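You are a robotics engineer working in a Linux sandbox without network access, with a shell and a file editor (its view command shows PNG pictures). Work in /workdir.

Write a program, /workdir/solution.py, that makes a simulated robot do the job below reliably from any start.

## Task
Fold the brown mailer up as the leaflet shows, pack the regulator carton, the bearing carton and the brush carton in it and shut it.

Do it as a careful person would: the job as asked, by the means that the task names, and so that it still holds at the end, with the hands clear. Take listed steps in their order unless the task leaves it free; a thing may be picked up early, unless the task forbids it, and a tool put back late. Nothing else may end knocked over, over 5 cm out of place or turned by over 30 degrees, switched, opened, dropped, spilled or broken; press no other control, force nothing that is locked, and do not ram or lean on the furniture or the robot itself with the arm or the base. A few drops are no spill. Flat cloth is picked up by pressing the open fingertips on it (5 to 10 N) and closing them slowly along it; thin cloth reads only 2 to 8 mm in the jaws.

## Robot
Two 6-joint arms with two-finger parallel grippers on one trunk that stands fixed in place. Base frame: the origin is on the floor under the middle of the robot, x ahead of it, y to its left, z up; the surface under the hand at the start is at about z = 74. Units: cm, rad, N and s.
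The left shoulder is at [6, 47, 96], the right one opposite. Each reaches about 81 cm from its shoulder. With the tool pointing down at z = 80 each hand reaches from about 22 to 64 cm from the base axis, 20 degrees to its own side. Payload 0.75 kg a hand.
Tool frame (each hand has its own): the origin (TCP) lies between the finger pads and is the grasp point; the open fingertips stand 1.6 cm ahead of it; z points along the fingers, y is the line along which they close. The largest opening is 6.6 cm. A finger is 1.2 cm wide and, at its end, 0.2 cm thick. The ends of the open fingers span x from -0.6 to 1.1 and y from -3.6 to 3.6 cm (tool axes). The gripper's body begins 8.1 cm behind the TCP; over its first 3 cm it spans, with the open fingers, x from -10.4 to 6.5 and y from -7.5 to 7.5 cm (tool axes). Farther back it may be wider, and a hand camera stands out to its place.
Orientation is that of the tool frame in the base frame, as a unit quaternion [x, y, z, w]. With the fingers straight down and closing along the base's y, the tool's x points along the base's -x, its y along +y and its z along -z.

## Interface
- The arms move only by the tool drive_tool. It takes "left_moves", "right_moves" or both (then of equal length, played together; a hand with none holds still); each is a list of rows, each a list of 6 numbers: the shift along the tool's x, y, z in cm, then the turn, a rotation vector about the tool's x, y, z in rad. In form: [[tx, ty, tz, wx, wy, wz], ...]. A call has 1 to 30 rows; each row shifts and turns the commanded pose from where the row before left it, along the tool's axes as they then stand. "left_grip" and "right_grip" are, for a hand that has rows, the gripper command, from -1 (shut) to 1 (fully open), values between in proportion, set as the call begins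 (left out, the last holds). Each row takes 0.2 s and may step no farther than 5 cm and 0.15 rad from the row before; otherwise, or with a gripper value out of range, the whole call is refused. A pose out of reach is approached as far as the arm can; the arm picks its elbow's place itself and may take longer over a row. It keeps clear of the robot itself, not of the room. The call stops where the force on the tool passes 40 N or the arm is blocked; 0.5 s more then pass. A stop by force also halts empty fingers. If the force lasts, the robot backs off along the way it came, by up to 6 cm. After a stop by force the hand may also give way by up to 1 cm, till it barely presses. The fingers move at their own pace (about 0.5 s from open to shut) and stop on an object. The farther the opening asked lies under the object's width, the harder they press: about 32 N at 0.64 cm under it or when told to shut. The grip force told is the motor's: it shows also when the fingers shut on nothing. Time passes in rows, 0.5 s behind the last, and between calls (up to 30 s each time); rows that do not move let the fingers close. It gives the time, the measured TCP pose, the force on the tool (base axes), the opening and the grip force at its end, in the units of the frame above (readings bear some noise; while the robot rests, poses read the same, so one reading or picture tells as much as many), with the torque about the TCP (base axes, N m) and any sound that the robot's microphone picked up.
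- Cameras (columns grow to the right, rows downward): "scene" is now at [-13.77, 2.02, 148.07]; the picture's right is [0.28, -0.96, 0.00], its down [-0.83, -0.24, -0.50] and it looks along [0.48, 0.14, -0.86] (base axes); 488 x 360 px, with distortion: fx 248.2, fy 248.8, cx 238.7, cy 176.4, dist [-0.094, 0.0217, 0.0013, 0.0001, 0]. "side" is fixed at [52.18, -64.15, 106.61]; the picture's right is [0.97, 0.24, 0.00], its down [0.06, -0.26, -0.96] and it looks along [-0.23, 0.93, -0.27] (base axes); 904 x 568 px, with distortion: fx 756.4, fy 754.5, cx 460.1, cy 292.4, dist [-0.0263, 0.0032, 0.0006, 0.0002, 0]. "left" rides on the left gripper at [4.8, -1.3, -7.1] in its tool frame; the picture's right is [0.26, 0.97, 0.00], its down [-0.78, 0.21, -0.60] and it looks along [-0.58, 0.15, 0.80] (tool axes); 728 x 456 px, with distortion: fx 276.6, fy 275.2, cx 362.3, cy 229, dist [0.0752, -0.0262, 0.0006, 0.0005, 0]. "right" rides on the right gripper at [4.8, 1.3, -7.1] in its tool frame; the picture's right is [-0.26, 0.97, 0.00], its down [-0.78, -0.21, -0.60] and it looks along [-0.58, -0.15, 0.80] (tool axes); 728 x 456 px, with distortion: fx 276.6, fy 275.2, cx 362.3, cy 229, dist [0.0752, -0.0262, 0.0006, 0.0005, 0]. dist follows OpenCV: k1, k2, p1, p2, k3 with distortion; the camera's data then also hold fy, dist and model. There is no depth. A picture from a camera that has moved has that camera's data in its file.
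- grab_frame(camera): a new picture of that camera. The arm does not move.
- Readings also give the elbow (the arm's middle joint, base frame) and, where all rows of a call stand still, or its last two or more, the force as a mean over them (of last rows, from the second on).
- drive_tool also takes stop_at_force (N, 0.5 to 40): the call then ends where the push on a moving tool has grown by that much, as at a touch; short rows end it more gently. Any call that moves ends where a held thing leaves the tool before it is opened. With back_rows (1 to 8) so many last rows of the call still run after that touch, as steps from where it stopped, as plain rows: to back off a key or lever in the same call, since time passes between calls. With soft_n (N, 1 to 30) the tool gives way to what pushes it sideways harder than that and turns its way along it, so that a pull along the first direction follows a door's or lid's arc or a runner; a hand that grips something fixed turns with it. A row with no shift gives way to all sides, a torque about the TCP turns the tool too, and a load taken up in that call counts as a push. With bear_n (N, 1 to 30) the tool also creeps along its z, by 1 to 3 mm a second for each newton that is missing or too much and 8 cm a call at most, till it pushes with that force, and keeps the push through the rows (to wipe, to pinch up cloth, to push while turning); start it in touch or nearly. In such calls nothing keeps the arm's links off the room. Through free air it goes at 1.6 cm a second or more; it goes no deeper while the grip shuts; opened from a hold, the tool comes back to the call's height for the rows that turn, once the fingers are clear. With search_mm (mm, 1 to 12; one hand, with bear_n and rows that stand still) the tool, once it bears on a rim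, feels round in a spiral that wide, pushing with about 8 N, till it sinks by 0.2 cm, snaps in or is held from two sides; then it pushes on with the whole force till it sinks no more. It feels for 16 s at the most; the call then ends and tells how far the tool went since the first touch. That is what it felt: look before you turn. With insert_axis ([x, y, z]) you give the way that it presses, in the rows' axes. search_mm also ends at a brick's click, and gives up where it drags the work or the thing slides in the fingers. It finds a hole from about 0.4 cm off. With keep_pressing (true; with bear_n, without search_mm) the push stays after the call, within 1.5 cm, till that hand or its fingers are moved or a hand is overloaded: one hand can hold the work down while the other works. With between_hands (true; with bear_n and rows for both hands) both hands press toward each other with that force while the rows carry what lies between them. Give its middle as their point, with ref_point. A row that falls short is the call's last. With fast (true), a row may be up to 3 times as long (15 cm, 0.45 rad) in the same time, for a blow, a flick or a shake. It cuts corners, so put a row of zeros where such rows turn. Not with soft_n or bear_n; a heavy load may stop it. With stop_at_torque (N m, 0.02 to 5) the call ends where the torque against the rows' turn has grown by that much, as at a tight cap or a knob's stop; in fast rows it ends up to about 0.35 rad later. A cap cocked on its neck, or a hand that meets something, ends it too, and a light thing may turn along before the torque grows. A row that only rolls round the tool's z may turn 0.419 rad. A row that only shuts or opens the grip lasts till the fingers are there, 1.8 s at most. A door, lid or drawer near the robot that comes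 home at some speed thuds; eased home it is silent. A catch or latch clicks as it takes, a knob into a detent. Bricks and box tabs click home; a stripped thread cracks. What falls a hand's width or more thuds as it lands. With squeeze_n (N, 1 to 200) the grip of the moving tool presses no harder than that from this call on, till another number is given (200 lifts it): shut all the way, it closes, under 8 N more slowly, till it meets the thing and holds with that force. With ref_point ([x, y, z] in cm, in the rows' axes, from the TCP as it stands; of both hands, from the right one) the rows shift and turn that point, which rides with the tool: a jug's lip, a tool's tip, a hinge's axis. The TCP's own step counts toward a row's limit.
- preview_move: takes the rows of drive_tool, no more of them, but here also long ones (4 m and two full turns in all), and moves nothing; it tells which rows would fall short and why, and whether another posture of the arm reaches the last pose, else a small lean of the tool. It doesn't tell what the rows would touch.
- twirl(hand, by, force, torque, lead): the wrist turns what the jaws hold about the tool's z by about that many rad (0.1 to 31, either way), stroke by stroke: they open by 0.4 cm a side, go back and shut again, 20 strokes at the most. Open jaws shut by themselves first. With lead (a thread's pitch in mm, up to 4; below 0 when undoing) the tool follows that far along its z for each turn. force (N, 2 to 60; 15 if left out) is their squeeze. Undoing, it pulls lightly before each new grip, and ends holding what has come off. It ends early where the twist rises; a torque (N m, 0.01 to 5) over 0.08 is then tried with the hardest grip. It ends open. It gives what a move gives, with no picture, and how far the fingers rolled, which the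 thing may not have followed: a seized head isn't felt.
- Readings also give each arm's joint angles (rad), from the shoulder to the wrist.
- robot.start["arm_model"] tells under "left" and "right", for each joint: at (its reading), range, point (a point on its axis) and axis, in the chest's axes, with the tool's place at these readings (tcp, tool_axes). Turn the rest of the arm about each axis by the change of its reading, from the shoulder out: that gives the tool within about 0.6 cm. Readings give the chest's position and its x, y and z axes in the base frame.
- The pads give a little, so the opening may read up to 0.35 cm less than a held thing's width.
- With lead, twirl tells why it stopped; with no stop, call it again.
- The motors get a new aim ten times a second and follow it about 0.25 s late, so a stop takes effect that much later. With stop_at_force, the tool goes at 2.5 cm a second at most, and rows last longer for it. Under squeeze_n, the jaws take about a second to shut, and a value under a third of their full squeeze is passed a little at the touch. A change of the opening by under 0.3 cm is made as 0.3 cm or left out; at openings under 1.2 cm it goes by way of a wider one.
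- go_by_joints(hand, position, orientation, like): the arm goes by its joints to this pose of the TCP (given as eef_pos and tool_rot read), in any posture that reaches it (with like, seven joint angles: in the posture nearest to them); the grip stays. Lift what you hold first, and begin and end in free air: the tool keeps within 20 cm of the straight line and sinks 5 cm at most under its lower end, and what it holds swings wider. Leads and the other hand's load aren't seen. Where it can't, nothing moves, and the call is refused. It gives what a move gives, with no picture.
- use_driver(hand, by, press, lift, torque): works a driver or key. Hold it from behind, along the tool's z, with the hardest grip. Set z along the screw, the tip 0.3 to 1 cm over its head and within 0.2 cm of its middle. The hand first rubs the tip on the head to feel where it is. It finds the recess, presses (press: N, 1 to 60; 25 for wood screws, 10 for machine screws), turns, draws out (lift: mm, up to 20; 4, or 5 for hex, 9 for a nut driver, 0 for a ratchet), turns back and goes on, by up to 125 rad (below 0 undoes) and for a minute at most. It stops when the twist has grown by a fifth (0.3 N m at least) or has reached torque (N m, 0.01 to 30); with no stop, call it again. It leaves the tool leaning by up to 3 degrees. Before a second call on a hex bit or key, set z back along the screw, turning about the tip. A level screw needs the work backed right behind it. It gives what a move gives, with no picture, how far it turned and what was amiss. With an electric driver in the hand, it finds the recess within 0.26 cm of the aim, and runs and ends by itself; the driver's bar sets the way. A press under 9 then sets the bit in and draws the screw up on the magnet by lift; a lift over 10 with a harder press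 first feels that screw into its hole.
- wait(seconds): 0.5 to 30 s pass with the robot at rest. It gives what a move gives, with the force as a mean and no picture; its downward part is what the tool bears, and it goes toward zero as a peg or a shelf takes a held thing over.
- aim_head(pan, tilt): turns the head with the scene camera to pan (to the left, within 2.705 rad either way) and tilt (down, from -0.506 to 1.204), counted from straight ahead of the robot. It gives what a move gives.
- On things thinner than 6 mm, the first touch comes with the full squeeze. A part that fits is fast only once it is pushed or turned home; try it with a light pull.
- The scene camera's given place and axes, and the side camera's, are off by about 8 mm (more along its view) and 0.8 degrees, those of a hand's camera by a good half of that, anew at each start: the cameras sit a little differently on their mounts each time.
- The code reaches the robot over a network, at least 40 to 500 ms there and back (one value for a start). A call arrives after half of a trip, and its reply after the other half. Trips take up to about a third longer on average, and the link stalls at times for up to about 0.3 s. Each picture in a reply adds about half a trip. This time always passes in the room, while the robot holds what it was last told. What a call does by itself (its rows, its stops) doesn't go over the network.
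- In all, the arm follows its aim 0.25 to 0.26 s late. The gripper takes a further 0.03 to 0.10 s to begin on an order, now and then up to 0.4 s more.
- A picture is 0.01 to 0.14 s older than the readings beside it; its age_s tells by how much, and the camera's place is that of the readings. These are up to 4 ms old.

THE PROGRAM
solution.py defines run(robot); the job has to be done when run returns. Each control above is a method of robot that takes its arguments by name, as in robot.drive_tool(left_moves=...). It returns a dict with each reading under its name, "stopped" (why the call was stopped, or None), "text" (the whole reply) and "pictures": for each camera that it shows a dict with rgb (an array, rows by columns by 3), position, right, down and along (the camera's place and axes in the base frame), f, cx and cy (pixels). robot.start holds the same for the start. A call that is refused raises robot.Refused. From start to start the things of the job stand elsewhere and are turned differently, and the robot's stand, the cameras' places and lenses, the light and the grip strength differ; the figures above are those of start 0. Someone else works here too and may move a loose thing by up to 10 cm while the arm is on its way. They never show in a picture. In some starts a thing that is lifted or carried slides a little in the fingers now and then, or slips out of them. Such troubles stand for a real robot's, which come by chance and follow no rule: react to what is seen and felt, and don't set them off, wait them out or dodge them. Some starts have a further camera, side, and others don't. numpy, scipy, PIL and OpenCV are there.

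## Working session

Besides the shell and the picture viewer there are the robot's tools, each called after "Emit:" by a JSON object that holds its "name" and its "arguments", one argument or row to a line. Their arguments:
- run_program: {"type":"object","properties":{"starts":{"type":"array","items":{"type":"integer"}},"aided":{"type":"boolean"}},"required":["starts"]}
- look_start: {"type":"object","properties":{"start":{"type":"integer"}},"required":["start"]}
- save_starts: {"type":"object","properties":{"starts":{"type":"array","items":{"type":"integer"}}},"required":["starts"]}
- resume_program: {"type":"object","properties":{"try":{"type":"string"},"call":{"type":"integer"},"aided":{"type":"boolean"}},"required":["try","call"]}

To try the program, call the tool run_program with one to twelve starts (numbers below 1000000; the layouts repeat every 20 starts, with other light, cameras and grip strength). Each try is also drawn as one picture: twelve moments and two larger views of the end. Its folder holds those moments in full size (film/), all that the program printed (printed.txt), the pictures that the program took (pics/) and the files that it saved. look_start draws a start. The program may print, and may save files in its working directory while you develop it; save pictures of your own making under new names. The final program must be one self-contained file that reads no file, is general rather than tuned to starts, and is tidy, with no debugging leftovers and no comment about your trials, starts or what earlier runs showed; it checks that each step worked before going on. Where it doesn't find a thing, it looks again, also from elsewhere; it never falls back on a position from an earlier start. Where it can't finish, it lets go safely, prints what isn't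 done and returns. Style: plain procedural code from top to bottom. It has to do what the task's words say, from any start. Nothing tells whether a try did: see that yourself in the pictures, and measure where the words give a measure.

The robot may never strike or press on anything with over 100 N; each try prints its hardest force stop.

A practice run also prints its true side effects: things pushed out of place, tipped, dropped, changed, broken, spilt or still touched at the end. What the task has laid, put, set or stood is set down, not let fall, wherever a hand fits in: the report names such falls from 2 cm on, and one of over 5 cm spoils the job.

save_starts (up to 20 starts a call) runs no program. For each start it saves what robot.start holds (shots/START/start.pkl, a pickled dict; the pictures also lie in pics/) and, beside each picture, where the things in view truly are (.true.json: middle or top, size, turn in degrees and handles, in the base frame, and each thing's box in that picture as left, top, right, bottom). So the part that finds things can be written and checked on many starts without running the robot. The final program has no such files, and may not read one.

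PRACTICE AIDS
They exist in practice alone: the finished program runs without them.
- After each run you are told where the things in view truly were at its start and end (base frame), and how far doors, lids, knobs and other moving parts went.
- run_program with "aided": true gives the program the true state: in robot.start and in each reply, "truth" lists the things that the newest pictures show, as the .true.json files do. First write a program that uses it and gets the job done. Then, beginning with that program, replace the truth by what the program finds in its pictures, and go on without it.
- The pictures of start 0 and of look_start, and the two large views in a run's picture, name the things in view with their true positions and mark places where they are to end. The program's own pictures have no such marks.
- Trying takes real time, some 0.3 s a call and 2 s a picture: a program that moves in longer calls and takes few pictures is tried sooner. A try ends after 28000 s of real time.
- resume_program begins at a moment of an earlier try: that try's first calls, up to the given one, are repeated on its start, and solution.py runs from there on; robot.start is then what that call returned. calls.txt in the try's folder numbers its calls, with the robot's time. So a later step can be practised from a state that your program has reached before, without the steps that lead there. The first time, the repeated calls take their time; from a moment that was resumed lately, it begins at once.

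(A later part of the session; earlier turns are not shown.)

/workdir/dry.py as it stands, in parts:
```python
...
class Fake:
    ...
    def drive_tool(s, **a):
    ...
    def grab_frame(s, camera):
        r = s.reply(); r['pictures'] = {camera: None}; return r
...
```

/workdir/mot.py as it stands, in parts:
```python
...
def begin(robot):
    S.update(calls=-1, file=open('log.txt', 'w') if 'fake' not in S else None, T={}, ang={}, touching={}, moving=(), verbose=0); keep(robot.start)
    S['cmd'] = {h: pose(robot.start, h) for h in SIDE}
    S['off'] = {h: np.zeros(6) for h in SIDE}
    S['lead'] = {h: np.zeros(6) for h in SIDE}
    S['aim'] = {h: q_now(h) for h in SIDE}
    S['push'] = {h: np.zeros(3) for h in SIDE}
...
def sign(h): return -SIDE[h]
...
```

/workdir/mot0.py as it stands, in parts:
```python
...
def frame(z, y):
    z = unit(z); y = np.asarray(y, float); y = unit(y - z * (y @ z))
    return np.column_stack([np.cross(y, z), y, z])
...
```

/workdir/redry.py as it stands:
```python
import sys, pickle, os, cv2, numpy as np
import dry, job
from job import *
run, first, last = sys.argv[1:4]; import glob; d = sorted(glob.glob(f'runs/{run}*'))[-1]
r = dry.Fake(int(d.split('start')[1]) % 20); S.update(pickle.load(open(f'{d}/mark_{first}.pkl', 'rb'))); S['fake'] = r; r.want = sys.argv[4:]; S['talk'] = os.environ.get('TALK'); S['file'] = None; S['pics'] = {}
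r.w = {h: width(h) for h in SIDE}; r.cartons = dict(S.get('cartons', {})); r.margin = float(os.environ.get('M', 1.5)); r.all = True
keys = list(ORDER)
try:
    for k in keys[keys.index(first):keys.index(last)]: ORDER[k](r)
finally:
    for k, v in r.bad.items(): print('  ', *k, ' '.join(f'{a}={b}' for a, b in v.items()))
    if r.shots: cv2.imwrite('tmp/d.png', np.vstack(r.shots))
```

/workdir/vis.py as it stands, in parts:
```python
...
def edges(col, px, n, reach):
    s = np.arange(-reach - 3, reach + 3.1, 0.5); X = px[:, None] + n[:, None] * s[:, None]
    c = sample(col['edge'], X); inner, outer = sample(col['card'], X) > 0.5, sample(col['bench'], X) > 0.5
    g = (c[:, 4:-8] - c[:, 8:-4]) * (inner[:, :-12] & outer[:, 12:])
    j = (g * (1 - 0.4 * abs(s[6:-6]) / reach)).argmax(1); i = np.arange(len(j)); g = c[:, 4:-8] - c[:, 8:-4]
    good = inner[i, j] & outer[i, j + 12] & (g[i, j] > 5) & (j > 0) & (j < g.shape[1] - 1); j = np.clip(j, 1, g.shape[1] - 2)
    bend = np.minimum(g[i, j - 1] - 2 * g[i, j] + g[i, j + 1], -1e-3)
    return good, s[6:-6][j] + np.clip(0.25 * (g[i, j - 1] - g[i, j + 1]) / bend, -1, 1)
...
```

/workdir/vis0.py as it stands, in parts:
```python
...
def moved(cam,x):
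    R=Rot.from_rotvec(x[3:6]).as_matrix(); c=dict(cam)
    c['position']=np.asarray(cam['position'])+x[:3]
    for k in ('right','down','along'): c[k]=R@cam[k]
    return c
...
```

```bash
cd /workdir && mkdir -p old && cp mot.py steps.py first.py pack.py job.py vis.py geo.py kin.py dry.py redry.py lg.py trial.py old/ && cat > mailer.py <<'EOF'
"""Fold a mailer up from its flat blank, pack three cartons in it and shut it.

Units are cm, N and degrees; joint angles and yaws are in rad.
A pose is (fingertip, rotation) or (fingertip, rotation, force that the hand is to exert).
A place on the bench is (x, y, yaw). The mailer's own frame has its origin on the bench under the
middle of the base, with u to the right, v toward the lid and z up.
"""
import re
from itertools import product

import cv2
import numpy as np
from scipy.ndimage import map_coordinates
from scipy.optimize import least_squares, minimize
from scipy.spatial import cKDTree
from scipy.spatial.transform import Rotation

S = {}  # What is known about the robot and the bench; begin() lists the entries.


class Stuck(Exception):
    """A step cannot be done."""


# ---------------------------------------------------------------- vectors

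U, V, UP = np.eye(3)


def vec(*values):
    return np.array(values, float)


def unit(v):
    return v / np.linalg.norm(v)


def cos(a):
    return np.cos(np.radians(a))


def sin(a):
    return np.sin(np.radians(a))


def turn(axis, a):
    return Rotation.from_rotvec(np.radians(a) * unit(axis)).as_matrix()


def ry(rad):
    c, s = np.cos(rad), np.sin(rad)
    return np.array([[c, 0, s], [0, 1, 0], [-s, 0, c]])


def rz(rad):
    c, s = np.cos(rad), np.sin(rad)
    return np.array([[c, -s, 0], [s, c, 0], [0, 0, 1]])


def rotation_between(a, b):
    return Rotation.from_matrix(a.T @ b).as_rotvec()


# ---------------------------------------------------------------- the arms' kinematics

SIDE = {'left': -1.0, 'right': 1.0}
OTHER = {'left': 'right', 'right': 'left'}
UPPER_ARM, ELBOW_BEND, FOREARM, HAND, FINGERTIP = 30.594, 0.1974, 30.0, 19.97, 1.6
Q_LOW = vec(-3.05, -1.81, 0.035, -3.05, -1.83, -3.05)
Q_HIGH = vec(3.05, 1.221, 3.10, 3.05, 2.19, 3.05)
STIFFNESS = vec(80, 280, 300, 40, 130, 20)  # N m per rad
SLACK = vec(0.002, 0.010, 0.009, 0.005, 0.006, 0.004)  # how far friction holds each joint back
OPEN, SHUT = 6.6, 0.0
TABLE = 74.0


def shoulder(h):
    return vec(6, -47 * SIDE[h], 96)


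def links(h, q):
    """The elbow, the wrist, and the axes of the shoulder, the forearm and the tool."""
    base = rz(SIDE[h] * q[0])
    elbow = shoulder(h) + base @ ry(q[1] + ELBOW_BEND)[:, 2] * UPPER_ARM
    fore = base @ ry(q[1] + q[2]) @ rz(SIDE[h] * q[3])
    return elbow, elbow + fore[:, 2] * FOREARM, base, fore, fore @ ry(q[4]) @ rz(SIDE[h] * q[5])


def tcp_at(h, q):
    _, wrist, _, _, R = links(h, q)
    return wrist + R[:, 2] * HAND, R


def tip_at(h, q):
    p, R = tcp_at(h, q)
    return p + FINGERTIP * R[:, 2], R


def jacobian(h, q, p):
    elbow, wrist, base, fore, R = links(h, q)
    axes = vec(SIDE[h] * UP, base[:, 1], base[:, 1], SIDE[h] * fore[:, 2], fore[:, 1], SIDE[h] * R[:, 2])
    return np.cross(axes, p - vec(shoulder(h), shoulder(h), elbow, wrist, wrist, wrist)).T


def joints_for(h, pose, near=None):
    """Elbow-up joint angles for a pose, whatever the joints' limits; None if it is too far."""
    p, R = pose[:2]
    d = p - R[:, 2] * (HAND + FINGERTIP) - shoulder(h)
    bearing, out, far = np.arctan2(d[1], d[0]), np.hypot(d[0], d[1]), np.linalg.norm(d)
    if far > UPPER_ARM + FOREARM - 0.02:
        return None
    upper = np.arctan2(out, d[2]) - np.arccos((UPPER_ARM ** 2 + far ** 2 - FOREARM ** 2) / (2 * UPPER_ARM * far))
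    fore = np.arctan2(out - UPPER_ARM * np.sin(upper), d[2] - UPPER_ARM * np.cos(upper))
    M = (rz(bearing) @ ry(fore)).T @ R
    postures = [vec(SIDE[h] * bearing, upper - ELBOW_BEND, fore - upper + ELBOW_BEND,
                    SIDE[h] * np.arctan2(k * M[1, 2], k * M[0, 2]), k * np.arccos(np.clip(M[2, 2], -1, 1)),
                    SIDE[h] * np.arctan2(k * M[2, 1], -k * M[2, 0])) for k in (1, -1)]
    return postures[0] if near is None else min(postures, key=lambda q: abs(q - near).sum())


def solve(h, pose, near=None):
    """Joint angles within the limits for a pose; the tool may lean a little to get there."""
    low, high = Q_LOW + S['offset'][h] + 0.02, Q_HIGH + S['offset'][h] - 0.02
    q = joints_for(h, pose, near)
    if q is not None and (q > low).all() and (q < high).all() and (near is None or abs(q - near).max() < 1):
        return q

    def miss(q):
        p, R = tip_at(h, q)
        return np.r_[p - pose[0], 2 * rotation_between(R, pose[1])]

    closer = joints_for(h, (pose[0] + 4 * unit(shoulder(h) - pose[0]), pose[1]))
    for guess in [g for g in (near, q, closer) if g is not None][:1]:
        fit = least_squares(miss, np.clip(guess, low, high), bounds=(low, high))
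        if np.linalg.norm(fit.fun) < 0.36:
            return fit.x
    raise Stuck(f'the {h} hand cannot reach {pose[0].round(1)}')


def reaches(h, pose, spare=1.5):
    """Whether a pose lies well within the arm's reach, with the wrist bent."""
    q = joints_for(h, pose)
    return (q is not None and (q > Q_LOW + 0.1).all() and (q < Q_HIGH - 0.08).all() and q[4] > 0.28
            and np.linalg.norm(links(h, q)[1] - shoulder(h)) < UPPER_ARM + FOREARM - spare)


# ---------------------------------------------------------------- moving the arms

def read_pose(h):
    return vec(*S['reading'][h + '_eef_pos']), Rotation.from_quat(S['reading'][h + '_tool_rot']).as_matrix()


def width(h):
    return S['reading'][h + '_grip_width']


def pinches_card(h):
    return 0.05 < width(h) < 0.6


def joints(h):
    """The true joint angles: the readings and the offsets that the cameras have shown."""
    q = vec(*S['reading'][h + '_joint angles'])[[0, 1, 3, 4, 5, 6]]
    p = tcp_at(h, q)[0]
    return q + np.linalg.pinv(jacobian(h, q, p), 0.05) @ (read_pose(h)[0] - p) + S['offset'][h]


def tip(h):
    return tip_at(h, joints(h))


def aim(h):
    return (*tip_at(h, S['aim'][h]), S['push'][h])


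def force_of(pose):
    return pose[2] if len(pose) > 2 else np.zeros(3)


def between(a, b, share):
    R = a[1] @ Rotation.from_rotvec(rotation_between(a[1], b[1]) * share).as_matrix()
    return a[0] + (b[0] - a[0]) * share, R, force_of(a) + (force_of(b) - force_of(a)) * share


def lifted(pose, up, back=0):
    return pose[0] + UP * up - pose[1][:, 2] * back, pose[1]


def take_stock(h):
    """Go on from where the hand is, as the robot does after a stop."""
    S['aim'][h], S['command'][h] = joints(h), read_pose(h)
    S['lead'][h], S['push'][h] = np.zeros(6), np.zeros(3)


def fill_in(h, path, step):
    """One pose for each row along a path."""
    poses = [aim(h)]
    for goal in path:
        start = poses[-1]
        shift = np.linalg.norm(goal[0] - start[0]) / step
        load = np.linalg.norm((force_of(goal) - force_of(start)) * (1, 1, 0.5)) / 7
        twist = np.linalg.norm(rotation_between(start[1], goal[1])) / 0.105
        count = int(np.ceil(max(1, shift + load, twist)))
        poses += [between(start, goal, (i + 1) / count) for i in range(count)]
    return poses[1:]


def plan_rows(h, poses):
    """(joints, lead, command, force) for now and for each pose.

    The command runs ahead of the joints' friction and bends their springs by the force wanted.
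    """
    plan = [(S['aim'][h], S['lead'][h], S['command'][h], S['push'][h])]
    for pose in poses:
        before, lead = plan[-1][:2]
        q = solve(h, pose, before)
        lead = np.clip(lead + 4 * (q - before), -SLACK, SLACK)
        flex = jacobian(h, q, pose[0]).T @ pose[2] / 100 / STIFFNESS
        plan.append((q, lead, tcp_at(h, q + lead + flex - S['offset'][h]), pose[2]))
    return plan


def drive(h, commands, options):
    """Send one call through these commanded poses, and tell why it ended early, if it did."""
    rows = [np.r_[a[1].T @ (b[0] - a[0]), rotation_between(a[1], b[1])].round(5).tolist()
            for a, b in zip(commands, commands[1:])]
    reply = S['robot'].drive_tool(**{h + '_moves': rows}, **options)
    S['reading'] = reply
    S['clicks'] += reply['text'].count('click')
    return reply['text'] if reply['stopped'] or 'short by' in reply['text'] else None


def move(h, path, jaws=None, step=3.0, free=False, **options):
    """Move along a list of poses, by step cm a row, and tell whether the hand got through.

    jaws is the opening to take. A move that ends in free air also learns how far the arm sags.
    """
    poses = fill_in(h, path, step)
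    plan = plan_rows(h, poses)
    if jaws is not None:
        options[h + '_grip'] = min(1.0, 2 * jaws / OPEN - 1)
    for first in range(0, len(poses), 30):
        part = plan[first:first + 31]
        try:
            stop = drive(h, [row[2] for row in part], options)
        except S['robot'].Refused:
            return False
        if stop:
            take_stock(h)
            row = re.search(r'in row (\d+).*held thing left', stop)
            if row:
                return move(h, poses[first + int(row[1]) - 1:], jaws, step, free, **options)
            if 'force on the tool' in stop and S['push'][OTHER[h]].any():
                hold = aim(OTHER[h])
                take_stock(OTHER[h])
                move(OTHER[h], [hold], step=0.5)
            return False
        S['aim'][h], S['lead'][h], S['command'][h], S['push'][h] = part[-1]
    if free:
        S['command'][h] = between(S['command'][h], tcp_at(h, joints(h) - S['offset'][h] + S['lead'][h]), 0.7)[:2]
    return True


def swing(h, a, b, stride=0.11):
    """The poses on the straight way from one set of joint angles to another."""
    return [tip_at(h, q) for q in np.linspace(a, b, 2 + int(abs(b - a).max() / stride))[1:]]


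def goto(h, pose, jaws=None):
    move(h, swing(h, S['aim'][h], solve(h, pose)) + [pose[:2]], jaws, step=4.0, free=True)


def descend(h, pose, heights, jaws=None):
    for height in heights:
        move(h, [lifted(pose, height)], jaws, step=1.0, free=True)


def track(h, path, step=0.8):
    """Follow a path pose by pose, and make up for how far the hand lags."""
    extra = np.zeros(3)
    for p, R, _ in path:
        move(h, [(p + extra, R)], step=step)
        extra = extra + 0.8 * (p - tip(h)[0])
        extra *= 2 / max(2, np.linalg.norm(extra))


def press(h, force):
    """Press with a force from where the fingers are."""
    S['aim'][h], S['lead'][h] = joints(h), np.zeros(6)
    move(h, [(*tip(h), force)])


def lift_off(h, height):
    move(h, [tip(h), lifted(tip(h), height)], free=True)


def pinch(h, pose, rows=5):
    move(h, [pose] * rows, SHUT)
    return pinches_card(h)


# ---------------------------------------------------------------- the tool's attitudes

def tool(h, yaw, tilt, roll=0):
    """Fingers tilted from the vertical so that they point in from the hand's own side of the mailer."""
    s = SIDE[h]
    z = -vec(s * cos(yaw) * sin(tilt), sin(yaw) * sin(tilt), cos(tilt))
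    x = vec(s * sin(yaw), -cos(yaw), 0)
    return np.column_stack([x, np.cross(z, x), z]) @ rz(np.radians(-s * roll))


def leaning(out, tilt, mount, aside=0):
    """Fingers that close along out and lean toward it, the gripper's bulky side toward mount."""
    z = -(out * sin(tilt) + UP * cos(tilt))
    x = np.cross(UP, out)
    x = -x * np.sign(x @ mount)
    return turn(np.cross(UP, -x), aside) @ np.column_stack([x, np.cross(z, x), z])


def pointing(back, mount):
    """Fingers that point away from back, the gripper's bulky side toward mount."""
    z = -unit(back)
    x = -unit(mount - z * (mount @ z))
    return np.column_stack([x, np.cross(z, x), z])


def across(R, out):
    """The direction from the finger that lies toward out to the other one."""
    return -R[:, 1] * np.sign(R[:, 1] @ out)


def swung(pose, hinge, axis, a):
    M = turn(axis, a)
    return hinge + M @ (pose[0] - hinge), M @ pose[1]


# ---------------------------------------------------------------- the mailer and the cartons

CARTONS = {'regulator': (8.5, 5.2, 2.0), 'bearing': (4.6, 4.6, 1.7), 'brush': (6.2, 3.6, 1.6)}
MID_CARD = 0.15
WALL_V, TUCK_V = 5.65, 23.51  # the hinges of the front and back walls, and of the tuck flap


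def draw_blank():
    """Each panel's parent, a point of its hinge, the way from there into it, and its outline."""
    def whole(half):
        return half + [(-u, v) for u, v in half[::-1]]

    panels = {
        'base': (None, (0, 0), (0, 1), whole([(8.82, -5.65), (8.82, 5.65)])),
        'front': ('base', (0, -5.65), (0, -1),
                  whole([(8.5, -5.65), (8.5, -12.55), (1.05, -12.55), (0.7, -11.8), (0.1, -11.5)])),
        'back': ('base', (0, 5.65), (0, 1), whole([(8.5, 5.65), (8.5, 12.55)])),
        'lid': ('back', (0, 12.55), (0, 1), whole([(7.7, 12.55), (7.7, 23.51)])),
        'tuck': ('lid', (0, 23.51), (0, 1),
                 whole([(7.26, 23.51), (7.26, 27.4), (7.08, 28.3), (6.6, 29.05), (5.9, 29.55), (5.0, 29.72)]))}
    ear = [(8.5, 5.83), (13.8, 5.83), (13.8, 10.73), (11.35, 12.13), (8.5, 12.3)]
    wing = [(7.7, 12.7), (9.62, 13.23), (11.24, 14.37), (12.63, 15.88), (13.72, 17.49), (13.71, 20.69), (7.7, 22.8)]
    for h, s in SIDE.items():
        for name, parent, outline in (
                ('front_ear', 'front', [(u, -v) for u, v in ear]), ('back_ear', 'back', ear), ('wing', 'lid', wing),
                ('outer', 'base', [(8.82, -5.78), (15.72, -5.78), (15.72, 5.78), (8.82, 5.78)]),
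                ('top', h + '_outer', [(15.72, -5.45), (16.4, -5.45), (16.4, 5.45), (15.72, 5.45)]),
                ('inner', h + '_top', [(16.4, -5.4), (23.18, -5.1), (23.18, 5.1), (16.4, 5.4)])):
            panels[f'{h}_{name}'] = parent, (s * outline[0][0], 0), (s, 0), [(s * u, v) for u, v in outline]
    return panels


def trace_rim(outline):
    """Points along an outline, the way that it runs there, and which of them are off the corners."""
    corner = vec(*outline)
    side = np.roll(corner, -1, 0) - corner
    sense = np.sign((corner[:, 0] * side[:, 1] - corner[:, 1] * side[:, 0]).sum())
    rows = vec(*[(*(p + d * t), MID_CARD, *(d / n * sense), 0, min(t, 1 - t) * n > 0.25)
                 for p, d, n in zip(corner, side, np.linalg.norm(side, axis=1))
                 for t in np.arange(0, 1, 1 / np.ceil(n / 0.5))])
    return rows[:, :3], rows[:, 3:6], rows[:, 6] > 0


PANELS = draw_blank()
RIMS = {name: trace_rim(panel[3]) for name, panel in PANELS.items()}
LID_PANELS = ('back', 'lid', 'tuck', 'left_wing', 'right_wing', 'left_back_ear', 'right_back_ear')


def side_angles(h, outer, top, inner):
    return {h + '_outer': outer, h + '_top': top, h + '_inner': inner}


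def locked_side(h):
    return {**side_angles(h, 90, 90, 90), h + '_front_ear': 90, h + '_back_ear': 90, 'front': 90}


TRAY = {**locked_side('left'), **locked_side('right'), 'back': 90}


def folded(name, angles):
    """The rotation and shift that take a panel from the flat blank to where these folds put it."""
    parent, hinge, out, _ = PANELS[name]
    if parent is None:
        return np.eye(3), np.zeros(3)
    R0, t0 = folded(parent, angles)
    hinge = vec(*hinge, MID_CARD)
    R = turn(vec(out[1], -out[0], 0), angles.get(name, 0))
    return R0 @ R, R0 @ (hinge - R @ hinge) + t0


def placed(name, place, angles):
    R, t = folded(name, angles)
    return rz(place[2]) @ R, rz(place[2]) @ t + vec(*place[:2], TABLE)


def rim_points(name, place, angles):
    R, t = placed(name, place, angles)
    return RIMS[name][0] @ R.T + t


def at(p, R, force=(0, 0, 0)):
    """A pose that is given in the mailer's frame."""
    B = rz(S['place'][2])
    return vec(*S['place'][:2], TABLE) + B @ p, B @ R, B @ force


def local_tip(h):
    return (tip(h)[0] - vec(*S['place'][:2], TABLE)) @ rz(S['place'][2])


def cuboid(kind, spot):
    corners = vec(*product((-0.5, 0.5), (-0.5, 0.5), (0, 1))) * CARTONS[kind]
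    return corners @ rz(spot[2]).T + vec(*spot[:2], TABLE)


# ---------------------------------------------------------------- reading pictures

# The estimate has 33 numbers: the mailer's place, then each camera's errors. These are the offsets of
# the arm's six joints (for a hand's camera), and the shift and turn of the camera on its mount.
ERRORS_OF = {'left': slice(3, 15), 'right': slice(15, 27), 'scene': slice(27, 33)}
HAND_SPREAD = [0.015, 0.02, 0.02, 0.04, 0.04, 0.05] + [0.35] * 3 + [0.009] * 3
FIRST_SPREAD = vec(3, 3, 0.1, *HAND_SPREAD * 2, *[0.9] * 3, *[0.015] * 3)
GRID = np.stack([*np.meshgrid(np.arange(-5, 95, 0.5), np.arange(-65, 85, 0.5), indexing='ij'),
                 np.full((200, 300), TABLE)], -1)


def colours(rgb):
    """Sort the pixels by their colour against the bench's, and give a map for finding card edges."""
    f = cv2.GaussianBlur(rgb.astype(np.float32), (0, 0), 0.7) + 4
    red, yellow, light = np.log(f[..., 0] / f[..., 1]), np.log(f[..., 1] / f[..., 2]), f[..., 1]
    green = (abs(red - yellow + 0.38) < 0.11) & (abs(red + yellow + 0.08) < 0.3) & (light > 70)
    red0, yellow0, light0 = [np.median(c[green]) if green.sum() > 300 else usual
                             for c, usual in ((red, -0.23), (yellow, 0.15), (light, 130))]
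    red, yellow, lit = red - red0, yellow - yellow0, light > 0.36 * light0
    return {'edge': f[..., 0] - np.exp(red0 + 0.185) * light,
            'bench': lit & (abs(red) < 0.12) & (abs(yellow) < 0.11),
            'card': lit & (red > 0.27) & (red < 0.6) & (yellow > 0.02) & (yellow < 0.36),
            'label': (light > 1.25 * light0) & (red > 0.08) & (red < 0.3) & (yellow < 0.02) & (yellow > -0.3),
            'regulator': (yellow < -0.3) & (red < 0.1) & (f[..., 2] > 0.45 * light0),
            'bearing': lit & (yellow > 0.42) & (red > 0.1),
            'brush': (light > 0.3 * light0) & (red < -0.14) & (yellow > -0.02)}


def shoot(camera):
    picture = S['robot'].grab_frame(camera=camera)['pictures'][camera]
    q = joints(camera) - S['offset'][camera] if camera in SIDE else None
    return {**picture, **colours(picture['rgb']), 'camera': camera, 'q': q}


def lens(pic, errors=None):
    """A function that takes points to the picture's pixels, and the camera's true position."""
    camera = pic['camera']
    errors = S['estimate'][ERRORS_OF[camera]] if errors is None else errors
    eye = pic['position']
    mount = axes = np.column_stack([pic['right'], pic['down'], pic['along']])
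    if camera in SIDE:
        (p0, R0), (p, mount) = tcp_at(camera, pic['q']), tcp_at(camera, pic['q'] + errors[:6])
        eye, axes = p + mount @ R0.T @ (eye - p0), mount @ R0.T @ axes
    eye, axes = eye + mount @ errors[-6:-3], Rotation.from_rotvec(mount @ errors[-3:]).as_matrix() @ axes
    k1, k2, p1, p2, k3 = pic['dist']

    def project(points):
        seen = (points - eye) @ axes
        depth = np.maximum(seen[..., 2], 0.5)
        x, y = seen[..., 0] / depth, seen[..., 1] / depth
        r = np.minimum(x * x + y * y, 2.9)
        gain, within = 1 + r * (k1 + r * (k2 + r * k3)), r < 2.9
        column = x * gain + within * (2 * p1 * x * y + p2 * (r + 2 * x * x))
        row = y * gain + within * (p1 * (r + 2 * y * y) + 2 * p2 * x * y)
        return np.stack([pic['f'] * column + pic['cx'], pic['fy'] * row + pic['cy']], -1)

    return project, eye


def sample(image, pixels, outside=0.0):
    return map_coordinates(image.astype(np.float32), [pixels[..., 1], pixels[..., 0]], order=1, cval=outside)


def plan_view(pic, image, height=0):
    """A picture's content on the grid of the bench."""
    return sample(image, lens(pic)[0](GRID + height * UP))


def cell_of(points):
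    return (points[..., 1::-1] - GRID[0, 0, 1::-1]) * 2


def value_at(points, chart):
    return sample(chart, cell_of(points))


def disc(cells):
    return cv2.getStructuringElement(cv2.MORPH_ELLIPSE, (cells, cells))


def silhouette(project, place, angles, shape):
    mask = np.zeros(shape, np.uint8)
    for name in PANELS:
        cv2.fillPoly(mask, [(project(rim_points(name, place, angles)) * 4).round().astype(np.int32)], 1, shift=2)
    return mask


def misfit(pic, project, place, angles):
    """The share of the mailer's expected silhouette that the picture contradicts."""
    mask = silhouette(project, place, angles, pic['card'].shape)
    margin = 8 if pic['camera'] in SIDE else 4
    narrow, wide = np.ones((margin + 1,) * 2), np.ones((6 * margin + 1,) * 2)
    inside, around = cv2.erode(mask, narrow) > 0, cv2.dilate(mask, wide) > cv2.dilate(mask, narrow)
    return (pic['bench'][inside].sum() + pic['card'][around].sum()) / (pic['card'][inside].sum() + 1)


def outline(project, eye, place, angles, shape, skip):
    """The points on the mailer's silhouette: their panels, places in the blank, pixels and normals."""
    parts = []
    for name, (points, along, use) in RIMS.items():
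        R, t = placed(name, place, angles)
        out, to_eye = np.cross(along, UP), (eye - t) @ R - points
        points = points + np.outer(MID_CARD * np.sign(to_eye[:, 2]) * ((to_eye * out).sum(1) < 0), UP)
        pixels, ahead, beyond = [project((points + 0.1 * d) @ R.T + t) for d in (0, along, out)]
        normals = (ahead - pixels)[:, ::-1] * (1, -1)
        normals /= np.linalg.norm(normals, axis=1)[:, None] + 1e-9
        normals *= np.sign(((beyond - pixels) * normals).sum(1))[:, None]
        if name not in skip:
            parts.append((np.full(use.sum(), name), points[use], pixels[use], normals[use]))
    names, points, pixels, normals = [np.concatenate(column) for column in zip(*parts)]
    mask = silhouette(project, place, angles, shape)
    free = ((sample(mask, pixels + 3 * normals, 1) < 0.3) & (sample(mask, pixels + 6 * normals, 1) < 0.3)
            & (sample(mask, pixels - 3 * normals) > 0.7))
    return names[free], points[free], pixels[free], normals[free]


def find_edges(pic, pixels, normals, reach):
    """Where card meets bench along each normal: whether it does, and how many pixels off."""
    offsets = np.arange(-reach - 3, reach + 3.1, 0.5)
    lines = pixels[:, None] + normals[:, None] * offsets[:, None]
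    offsets, level = offsets[6:-6], sample(pic['edge'], lines)
    fitting = (sample(pic['card'], lines) > 0.5)[:, :-12] & (sample(pic['bench'], lines) > 0.5)[:, 12:]
    drop = level[:, 4:-8] - level[:, 8:-4]
    i, j = np.arange(len(drop)), (drop * fitting * (1 - 0.4 * abs(offsets) / reach)).argmax(1)
    good = fitting[i, j] & (drop[i, j] > 5) & (j > 0) & (j < len(offsets) - 1)
    j = np.clip(j, 1, len(offsets) - 2)
    bend = np.minimum(drop[i, j - 1] - 2 * drop[i, j] + drop[i, j + 1], -1e-3)
    return good, offsets[j] + np.clip(0.25 * (drop[i, j - 1] - drop[i, j + 1]) / bend, -1, 1)


def locate(pic, loose, learn, skip):
    """Fit the mailer to a picture, as one step of a Kalman filter, and tell whether it fits.

    loose names the folds to be measured, each with its uncertainty. With learn, the errors of the
    camera and its arm are kept as well.
    """
    on_hand = pic['camera'] in SIDE
    own = np.arange(33)[ERRORS_OF[pic['camera']]]
    start = np.r_[S['place'], S['estimate'][3:], np.zeros(6), [S['angles'][name] for name in loose]]
    wobble = [0.05] * 3 + [0.003 if on_hand else 0.0003] * 3
    prior = np.diag(np.r_[np.zeros(33), wobble, list(loose.values())] ** 2)
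    prior[:33, :33] = S['covariance']
    trust = np.linalg.inv(prior)

    def model(x):
        errors = x[own]
        errors[-6:] += x[33:39]
        return *lens(pic, errors), x[:3], {**S['angles'], **dict(zip(loose, x[39:]))}

    def pixels_of(x, names, points):
        project, _, place, angles = model(x)
        world = np.zeros_like(points)
        for name in set(names):
            R, t = placed(name, place, angles)
            world[names == name] = points[names == name] @ R.T + t
        return project(world)

    x = start.copy()
    for reach in (36, 28, 20, 12, 8, 5, 3, 3) if on_hand else (8, 6, 4, 3, 2, 2):
        rim = outline(*model(x), pic['card'].shape, skip)
        good, miss = find_edges(pic, *rim[2:], reach)
        if good.sum() < 12:
            return False
        names, points, pixels, normals, miss = [column[good] for column in (*rim, miss)]
        slopes = np.zeros((len(points), len(x)))
        for i in (0, 1, 2, *own, *range(33, len(x))):
            slopes[:, i] = ((pixels_of(x + 1e-4 * np.eye(len(x))[i], names, points) - pixels) * normals).sum(1) / 1e-4
        change, scale = np.zeros(len(x)), max(0.8, reach / 5)
        for leeway in (3, 2, 1, 1, 1, 1):
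            weights = 0.3 / scale ** 2 / (1 + ((miss - slopes @ change) / (scale * leeway)) ** 2)
            information = slopes.T @ (slopes * weights[:, None]) + trust
            change = np.linalg.solve(information, slopes.T @ (weights * miss) + trust @ (start - x))
        x += change
    project, _, place, angles = model(x)
    if (abs(miss - slopes @ change) < 1.5).sum() < 20 or misfit(pic, project, place, angles) > 0.12:
        return False
    covariance = np.linalg.inv(information)
    S['place'] = place
    for name, spread in zip(loose, np.sqrt(np.diag(covariance))[39:]):
        if spread < loose[name] / 3:
            S['angles'][name] = angles[name]
    if learn:
        S['estimate'], S['covariance'] = x[:33], covariance[:33, :33]
        for h in SIDE:
            S['aim'][h] = S['aim'][h] + x[ERRORS_OF[h]][:6] - S['offset'][h]
            S['offset'][h] = x[ERRORS_OF[h]][:6]
    else:
        S['covariance'][:3, :3] = covariance[:3, :3]
    return True


def reconsider(pic, doubts):
    """Take over any of these other states of the folds that suits the picture clearly better."""
    project, before = lens(pic)[0], S['angles']

    def agreement(angles):
        inside = silhouette(project, S['place'], angles, pic['card'].shape) > 0
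        return pic['card'][inside].sum() - pic['bench'][inside].sum()

    for doubt in doubts:
        if agreement({**S['angles'], **doubt}) > 1.012 * agreement(S['angles']):
            S['angles'] = {**S['angles'], **doubt}
    return S['angles'] is not before


def unsure(shift, yaw):
    """Allow for the mailer having moved."""
    S['covariance'][:3] = 0
    S['covariance'][:, :3] = 0
    S['covariance'][:3, :3] = np.diag(vec(shift, shift, yaw) ** 2)


def find_mailer(pic, span):
    """The score and place of the best match of the mailer, turned by up to span from where it was."""
    view = cv2.copyMakeBorder(plan_view(pic, pic['card']) - plan_view(pic, pic['bench']), *[80] * 4,
                              cv2.BORDER_CONSTANT)
    eye, best = lens(pic)[1], (0, None)

    def project(points):
        on_bench = eye + (points - eye) * (TABLE - eye[2]) / (points[:, 2:] - eye[2])
        return cell_of(on_bench) - cell_of(S['place']) + 80

    for yaw in S['place'][2] + np.radians(np.arange(-span, span, 3)):
        shape = silhouette(project, vec(*S['place'][:2], yaw), S['angles'], (161, 161))
        pattern = (2.0 * shape - cv2.dilate(shape, np.ones((9, 9)))).astype(np.float32)
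        score = cv2.matchTemplate(view, pattern, cv2.TM_CCORR) / shape.sum()
        cell = np.unravel_index(score.argmax(), score.shape)
        if score[cell] > best[0]:
            best = score[cell], vec(*GRID[cell][:2], yaw)
    return best


def chart_bench(pic):
    """How far each cell of the grid lies inside the bench's edge."""
    top = (plan_view(pic, pic['bench'] | pic['card']) > 0.5).astype(np.uint8)
    _, labels, stats, _ = cv2.connectedComponentsWithStats(cv2.morphologyEx(top, cv2.MORPH_OPEN, np.ones((5, 5))))
    cells = np.argwhere(labels == 1 + stats[1:, cv2.CC_STAT_AREA].argmax())[:, ::-1].astype(np.int32)
    bench = cv2.fillConvexPoly(np.zeros_like(top), cv2.convexHull(cells), 1)
    return (cv2.distanceTransform(bench, cv2.DIST_L2, 5) - cv2.distanceTransform(1 - bench, cv2.DIST_L2, 5)) / 2


def chart_things(pic, inland):
    """A height for all else on the bench. Large white things are stands, which rise from their near edge."""
    things = (plan_view(pic, pic['bench'] | pic['card']) < 0.5).astype(np.uint8)
    things = cv2.morphologyEx(things, cv2.MORPH_OPEN, disc(4))
    white = ((plan_view(pic, pic['label']) > 0.5) & (inland > 0)).astype(np.uint8)
    white = cv2.morphologyEx(cv2.morphologyEx(white, cv2.MORPH_CLOSE, disc(3)), cv2.MORPH_OPEN, disc(3))
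    stands, off_foot = np.zeros_like(white), np.ones_like(white)
    for contour in cv2.findContours(white, cv2.RETR_EXTERNAL, cv2.CHAIN_APPROX_SIMPLE)[0]:
        if cv2.contourArea(contour) < 250:
            continue
        hull = cv2.approxPolyDP(cv2.convexHull(contour), 2, True)[:, 0]
        cv2.fillConvexPoly(stands, hull, 1)
        for a, b in zip(hull, np.roll(hull, -1, 0)):
            if unit((b - a)[::-1] * (1, -1)) @ unit(cell_of(pic['position']) - (a + b) / 2) > 0.7:
                cv2.line(off_foot, a.tolist(), b.tolist(), 0)
    tall = cv2.dilate(stands * np.minimum(1.1 * cv2.distanceTransform(off_foot, cv2.DIST_L2, 3), 28), disc(7))
    return np.maximum(2.5 * (things | stands) * (inland > 1.2), tall)


def find_carton(pic, kind, near):
    """The score and place of the best match of a carton and its label, close to near if that is given."""
    project, (length, breadth, height) = lens(pic)[0], CARTONS[kind]
    body, label = [cv2.blur(plan_view(pic, pic[colour], height), (9, 9)) for colour in (kind, 'label')]
    on_paper = cv2.blur(plan_view(pic, pic['label'] | pic['card'], height), (25, 25)) > 0.6
    hint = np.sqrt(np.maximum(body * label, 0)) * ~on_paper
    if near is not None:
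        hint *= np.linalg.norm(GRID[..., :2] - near[:2], axis=-1) < 14
    if hint.max() < 0.08:
        return -1, None
    guess = GRID[np.unravel_index(hint.argmax(), hint.shape)]
    window = project(guess + vec(*product((-7, 7), (-7, 7), (0, height))))
    low, high = np.maximum(window.min(0), 0).astype(int), np.minimum(window.max(0), pic['card'].shape[::-1]).astype(int)
    stride = max(1, int(np.sqrt(np.prod(high - low) / 6000)))
    rows, columns = np.mgrid[low[1]:high[1]:stride, low[0]:high[0]:stride].reshape(2, -1)
    other = np.any([pic[colour] for colour in ('card', *CARTONS) if colour != kind], 0) + 0.05
    as_body = (pic[kind] - 0.3 * pic['label'] - 0.6 * pic['bench'] - other)[rows, columns]
    as_label = (pic['label'] - 0.3 * pic[kind] - 1.0 * pic['bench'] - other)[rows, columns]
    pixels = np.c_[columns, rows]
    sticker = vec(*product((-0.45 * length, 0.45 * length), (-0.18 * breadth, 0.41 * breadth), (height,)))

    def hull_of(points):
        return cv2.convexHull(project(points).astype(np.float32))[:, 0]

    def covered(points):
        hull = hull_of(points)
        sides = np.roll(hull, -1, 0) - hull
        normals = sides[:, ::-1] * (1, -1) / (np.linalg.norm(sides, axis=1)[:, None] + 1e-6)
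        return np.clip(0.5 - (pixels @ normals.T - (hull * normals).sum(1)).max(1) / (1.5 * stride), 0, 1)

    def cost(spot):
        label = sticker @ rz(spot[2]).T + vec(*spot[:2], TABLE)
        return (as_body - as_label) @ covered(label) - as_body @ covered(cuboid(kind, spot))

    shifts = np.linspace(-3, 3, 5)
    seeds = sorted(vec(*guess[:2], 0) + vec(*product(shifts, shifts, np.arange(12) * np.pi / 6)), key=cost)[:4]
    if near is not None:
        seeds += [near, near + UP * np.pi]
    simplex = np.vstack([np.zeros(3), np.diag([1, 1, 0.3])])
    fits = [minimize(cost, seed, method='Nelder-Mead',
                     options={'initial_simplex': seed + simplex, 'xatol': 0.02, 'fatol': 0.5}) for seed in seeds]
    best = min(fits, key=lambda fit: fit.fun)
    return -best.fun * stride ** 2 / (cv2.contourArea(hull_of(cuboid(kind, best.x))) + 1), best.x


# ---------------------------------------------------------------- keeping clear

# The gripper from its fingertips, in the tool's axes: its corners, and balls (x, y, z, radius) that cover it.
CORNERS = vec(*[(x, y * k, z) for k in (-1, 1) for x, y, z in (
    (3.5, 7.5, -9.6), (-3.5, 7.5, -9.6), (3.5, 7.5, -12), (-3.5, 7.5, -12), (6.5, 2.8, -9.6), (6.5, 2.8, -11.6),
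    (-8, 2.7, -10.9), (-12, 2.7, -10.9), (-12, 2.7, -15.6), (3, 4, -5.3), (-2.6, 4, -5.3))])
BALLS = vec((0, -3.3, -2.5, 2), (0, 3.3, -2.5, 2), (0, -3.1, -6.5, 3), (0, 3.1, -6.5, 3), (0, -4.5, -11, 3.6),
            (0, 0, -11, 3.6), (0, 4.5, -11, 3.6), (4.1, 0, -10.6, 2.6), (-6, 0, -13, 3.3), (-9.3, 0, -13.3, 3.6),
            (0, 0, -16, 3.6), (0, 0, -21.6, 3.6))
BEAM_X, BEAM_Z = 17.7, 83.3  # the upper front edge of the robot's own beam
SQUARE = rz(-np.pi / 2)  # the axes of a mailer that faces the robot


def parked(h):
    return vec(30, -33 * SIDE[h], 96), SQUARE @ tool(h, 0, 5, 100)


def headroom(pose):
    """How far the gripper stays off the things on the bench and the robot's beam."""
    points = CORNERS @ pose[1].T + pose[0]
    off_beam = np.hypot(np.maximum(points[:, 0] - BEAM_X, 0), np.maximum(points[:, 2] - BEAM_Z, 0)) - 0.9
    return min((points[:, 2] - TABLE - value_at(points, S['heights'])).min(), off_beam.min())


def raised_panels(place=None, angles=None):
    """A search tree of the points of the mailer that stand off the bench."""
    place, angles = (S['place'], S['angles']) if place is None else (place, angles)
    rims = [rim_points(name, place, angles) for name in PANELS]
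    points = np.vstack(rims + [(rim + rim.mean(0)) / 2 for rim in rims])
    return cKDTree(np.vstack([points[points[:, 2] > TABLE + 1], np.zeros(3)]))


def gap(h, pose, panels, load=0):
    """How far the gripper, the forearm and a load of that radius stay off the mailer."""
    q = joints_for(h, pose)
    if q is None:
        return -9
    elbow, wrist = links(h, q)[:2]
    centres = np.vstack([BALLS[:, :3] @ pose[1].T + pose[0], np.linspace(wrist, elbow, 9)[1:], pose[0] + UP * load / 2])
    return (panels.query(centres)[0] - np.r_[BALLS[:, 3], [3.4] * 8, load]).min()


def travel(h, goal, jaws=None, load=0):
    """Go to a pose by the first of a few routes that is clear, or else by the clearest."""
    def high(pose, z):
        return vec(*pose[0][:2], max(pose[0][2], z)), pose[1]

    start, panels, best = aim(h)[:2], raised_panels(), (-99, [goal])
    midway = shoulder(h) + unit((start[0] + goal[0] - 2 * shoulder(h)) * (1, 1, 0)) * 42 - 6 * UP, parked(h)[1]
    for stops in ([], [high(start, 88), high(goal, 88)], [midway], [high(start, 90), parked(h)]):
        if all(reaches(h, stop, 0.5) for stop in stops):
            qs = [S['aim'][h]] + [solve(h, stop) for stop in stops + [goal]]
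            path = [pose for a, b in zip(qs, qs[1:]) for pose in swing(h, a, b, 0.09)]
            worst = min(min(headroom(pose), gap(h, pose, panels, load),
                            pose[0][2] - TABLE - value_at(pose[0][None], S['heights'])[0] - load / 3) for pose in path)
            if worst > best[0] + 0.2:
                best = worst, path
            if worst > 0.8:
                break
    return move(h, best[1] + [goal[:2]], jaws, step=4.0, free=True)


def park(h):
    if np.linalg.norm(tip(h)[0] - parked(h)[0]) > 4:
        travel(h, parked(h), OPEN)


# ---------------------------------------------------------------- looking

# Places for the mailer: where the left hand reaches its flat tuck flap, where the lid can be raised by
# that flap, where both hands reach all round it, and where both reach into the tray.
HANDY, NEAR = vec(27, 10, -1.2), vec(30, 18, -np.pi / 2)
FOLDING, PACKING = vec(38.5, 7, -np.pi / 2), vec(32.5, 2, -np.pi / 2)


def sight(camera, loose=None, doubts=(), learn=False, skip=()):
    """Take a picture and find the mailer in it, close to where it is thought to be."""
    pic = shoot(camera)
    found = locate(pic, loose or {}, learn, skip)
    return locate(pic, loose or {}, learn, skip) if reconsider(pic, doubts) else found


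def search(loose=None, doubts=(), span=45):
    """Find the mailer wherever it lies with the head's camera, turning the head if need be."""
    pan, tilt = S['robot'].start['head pan, tilt']
    for shift in (0, 0.4, -0.4):
        if shift:
            S['robot'].aim_head(pan=pan + shift, tilt=tilt)
        pic = shoot('scene')
        score, place = find_mailer(pic, span)
        if score > 0.25:
            S['place'] = place
            unsure(1, 0.06)
            reconsider(pic, doubts)
            locate(pic, loose or {}, span == 180, ())
            return pic
    raise Stuck('the mailer is not to be seen')


def watch_pose(h):
    return at(vec(SIDE[h] * 21, -2.5, 15), tool(h, 0, 28, 90))


def glance(h, loose=None, doubts=(), pose=None):
    """Measure the mailer with a hand's camera from beside it. If it is not there, search and look again."""
    for attempt in (1, 2, 3):
        goto(h, at(*pose) if pose else watch_pose(h), OPEN)
        unsure(0.6, 0.04)
        if sight(h, {name: spread * attempt for name, spread in (loose or {}).items()}, doubts, learn=True):
            break
        before = S['place']
        search(loose, doubts)
        if is_at(before):
            S['place'] = before
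    S['place_for'][h] = S['place']


def is_at(place):
    return np.linalg.norm((S['place'] - place) * (1, 1, 15)) < 2


def inland(u, v, place):
    """How far a point of the mailer would lie inside the bench's edge."""
    return value_at((rz(place[2]) @ vec(u, v, 0) + place)[None], S['inland'])[0]


def survey():
    """Find the blank, calibrate both arms on it, chart the bench and choose where to work."""
    for h in sorted(SIDE, key=lambda h: tip(h)[0][1] * SIDE[h]):
        goto(h, parked(h), OPEN)
    pic = search(span=180)
    x, y, _ = at(5 * V, np.eye(3))[0]
    for h, s in SIDE.items():
        centre = vec(np.clip(x, 33, 38), -s * np.clip(-s * y, -8, 22), TABLE)
        for u, v, distance, *attitude in ((8, 0, 21, 0, 5, 0), (2, 6, 22, 15, 42, 25), (2, -3, 24, -5, 57, 80),
                                          (13, 0, 18, 0, 12, 90), (9, -2, 15, -10, 8, 150)):
            R = SQUARE @ tool(h, *attitude)
            pose = centre + SQUARE @ vec(s * u, v, 0) - distance * R[:, 2], R
            if reaches(h, pose):
                goto(h, pose)
                if not sight(h, learn=True):
                    search()
                    sight(h, learn=True)
        goto(h, parked(h))
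    S['inland'] = chart_bench(pic)
    S['things'] = S['heights'] = chart_things(pic, S['inland'])
    for name, first, shift, u, v, margin in (('folding', FOLDING, (1.7, 1.2, 0), 14.8, 0, 6),
                                             ('packing', PACKING, (3.5, -0.3, 0), 3, -5, 5.5)):
        places = np.linspace(first, first + shift, 9)
        S[name] = next((place for place in places if inland(u, v, place) > margin), places[-1])
    for kind, size in CARTONS.items():
        seek(kind)
        near = np.linalg.norm(GRID[..., :2] - S['cartons'][kind][:2] - (0.8, 0), axis=-1) < np.hypot(*size[:2]) / 2 + 1.8
        S['things'][near & (S['things'] < 3)] = 0


def spy(camera, kind, near=None):
    """A carton's place in a new picture, with the yaw closest to near's; None if it is not in view."""
    score, spot = find_carton(shoot(camera), kind, near)
    if score < (0.27 if camera in SIDE else 0):
        return None
    period = np.pi / 2 if CARTONS[kind][0] == CARTONS[kind][1] else np.pi
    return spot if near is None else spot + UP * period * round((near[2] - spot[2]) / period)


def seek(kind):
    """Find a carton anywhere on the bench: with the head's camera, else with the hands'."""
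    for h in SIDE:
        park(h)
    spot = spy('scene', kind)
    for yaw, h in product((-40, -75), ('right', 'left')):
        if spot is None:
            goto(h, (parked(h)[0] + vec(6, 8 * SIDE[h], 0), SQUARE @ tool(h, yaw, 50, 90)))
            spot = spy(h, kind)
            goto(h, parked(h))
    if spot is None:
        raise Stuck(f'the {kind} carton is not to be seen')
    S['cartons'][kind] = spot

EOF
```

```text
(no output)
```

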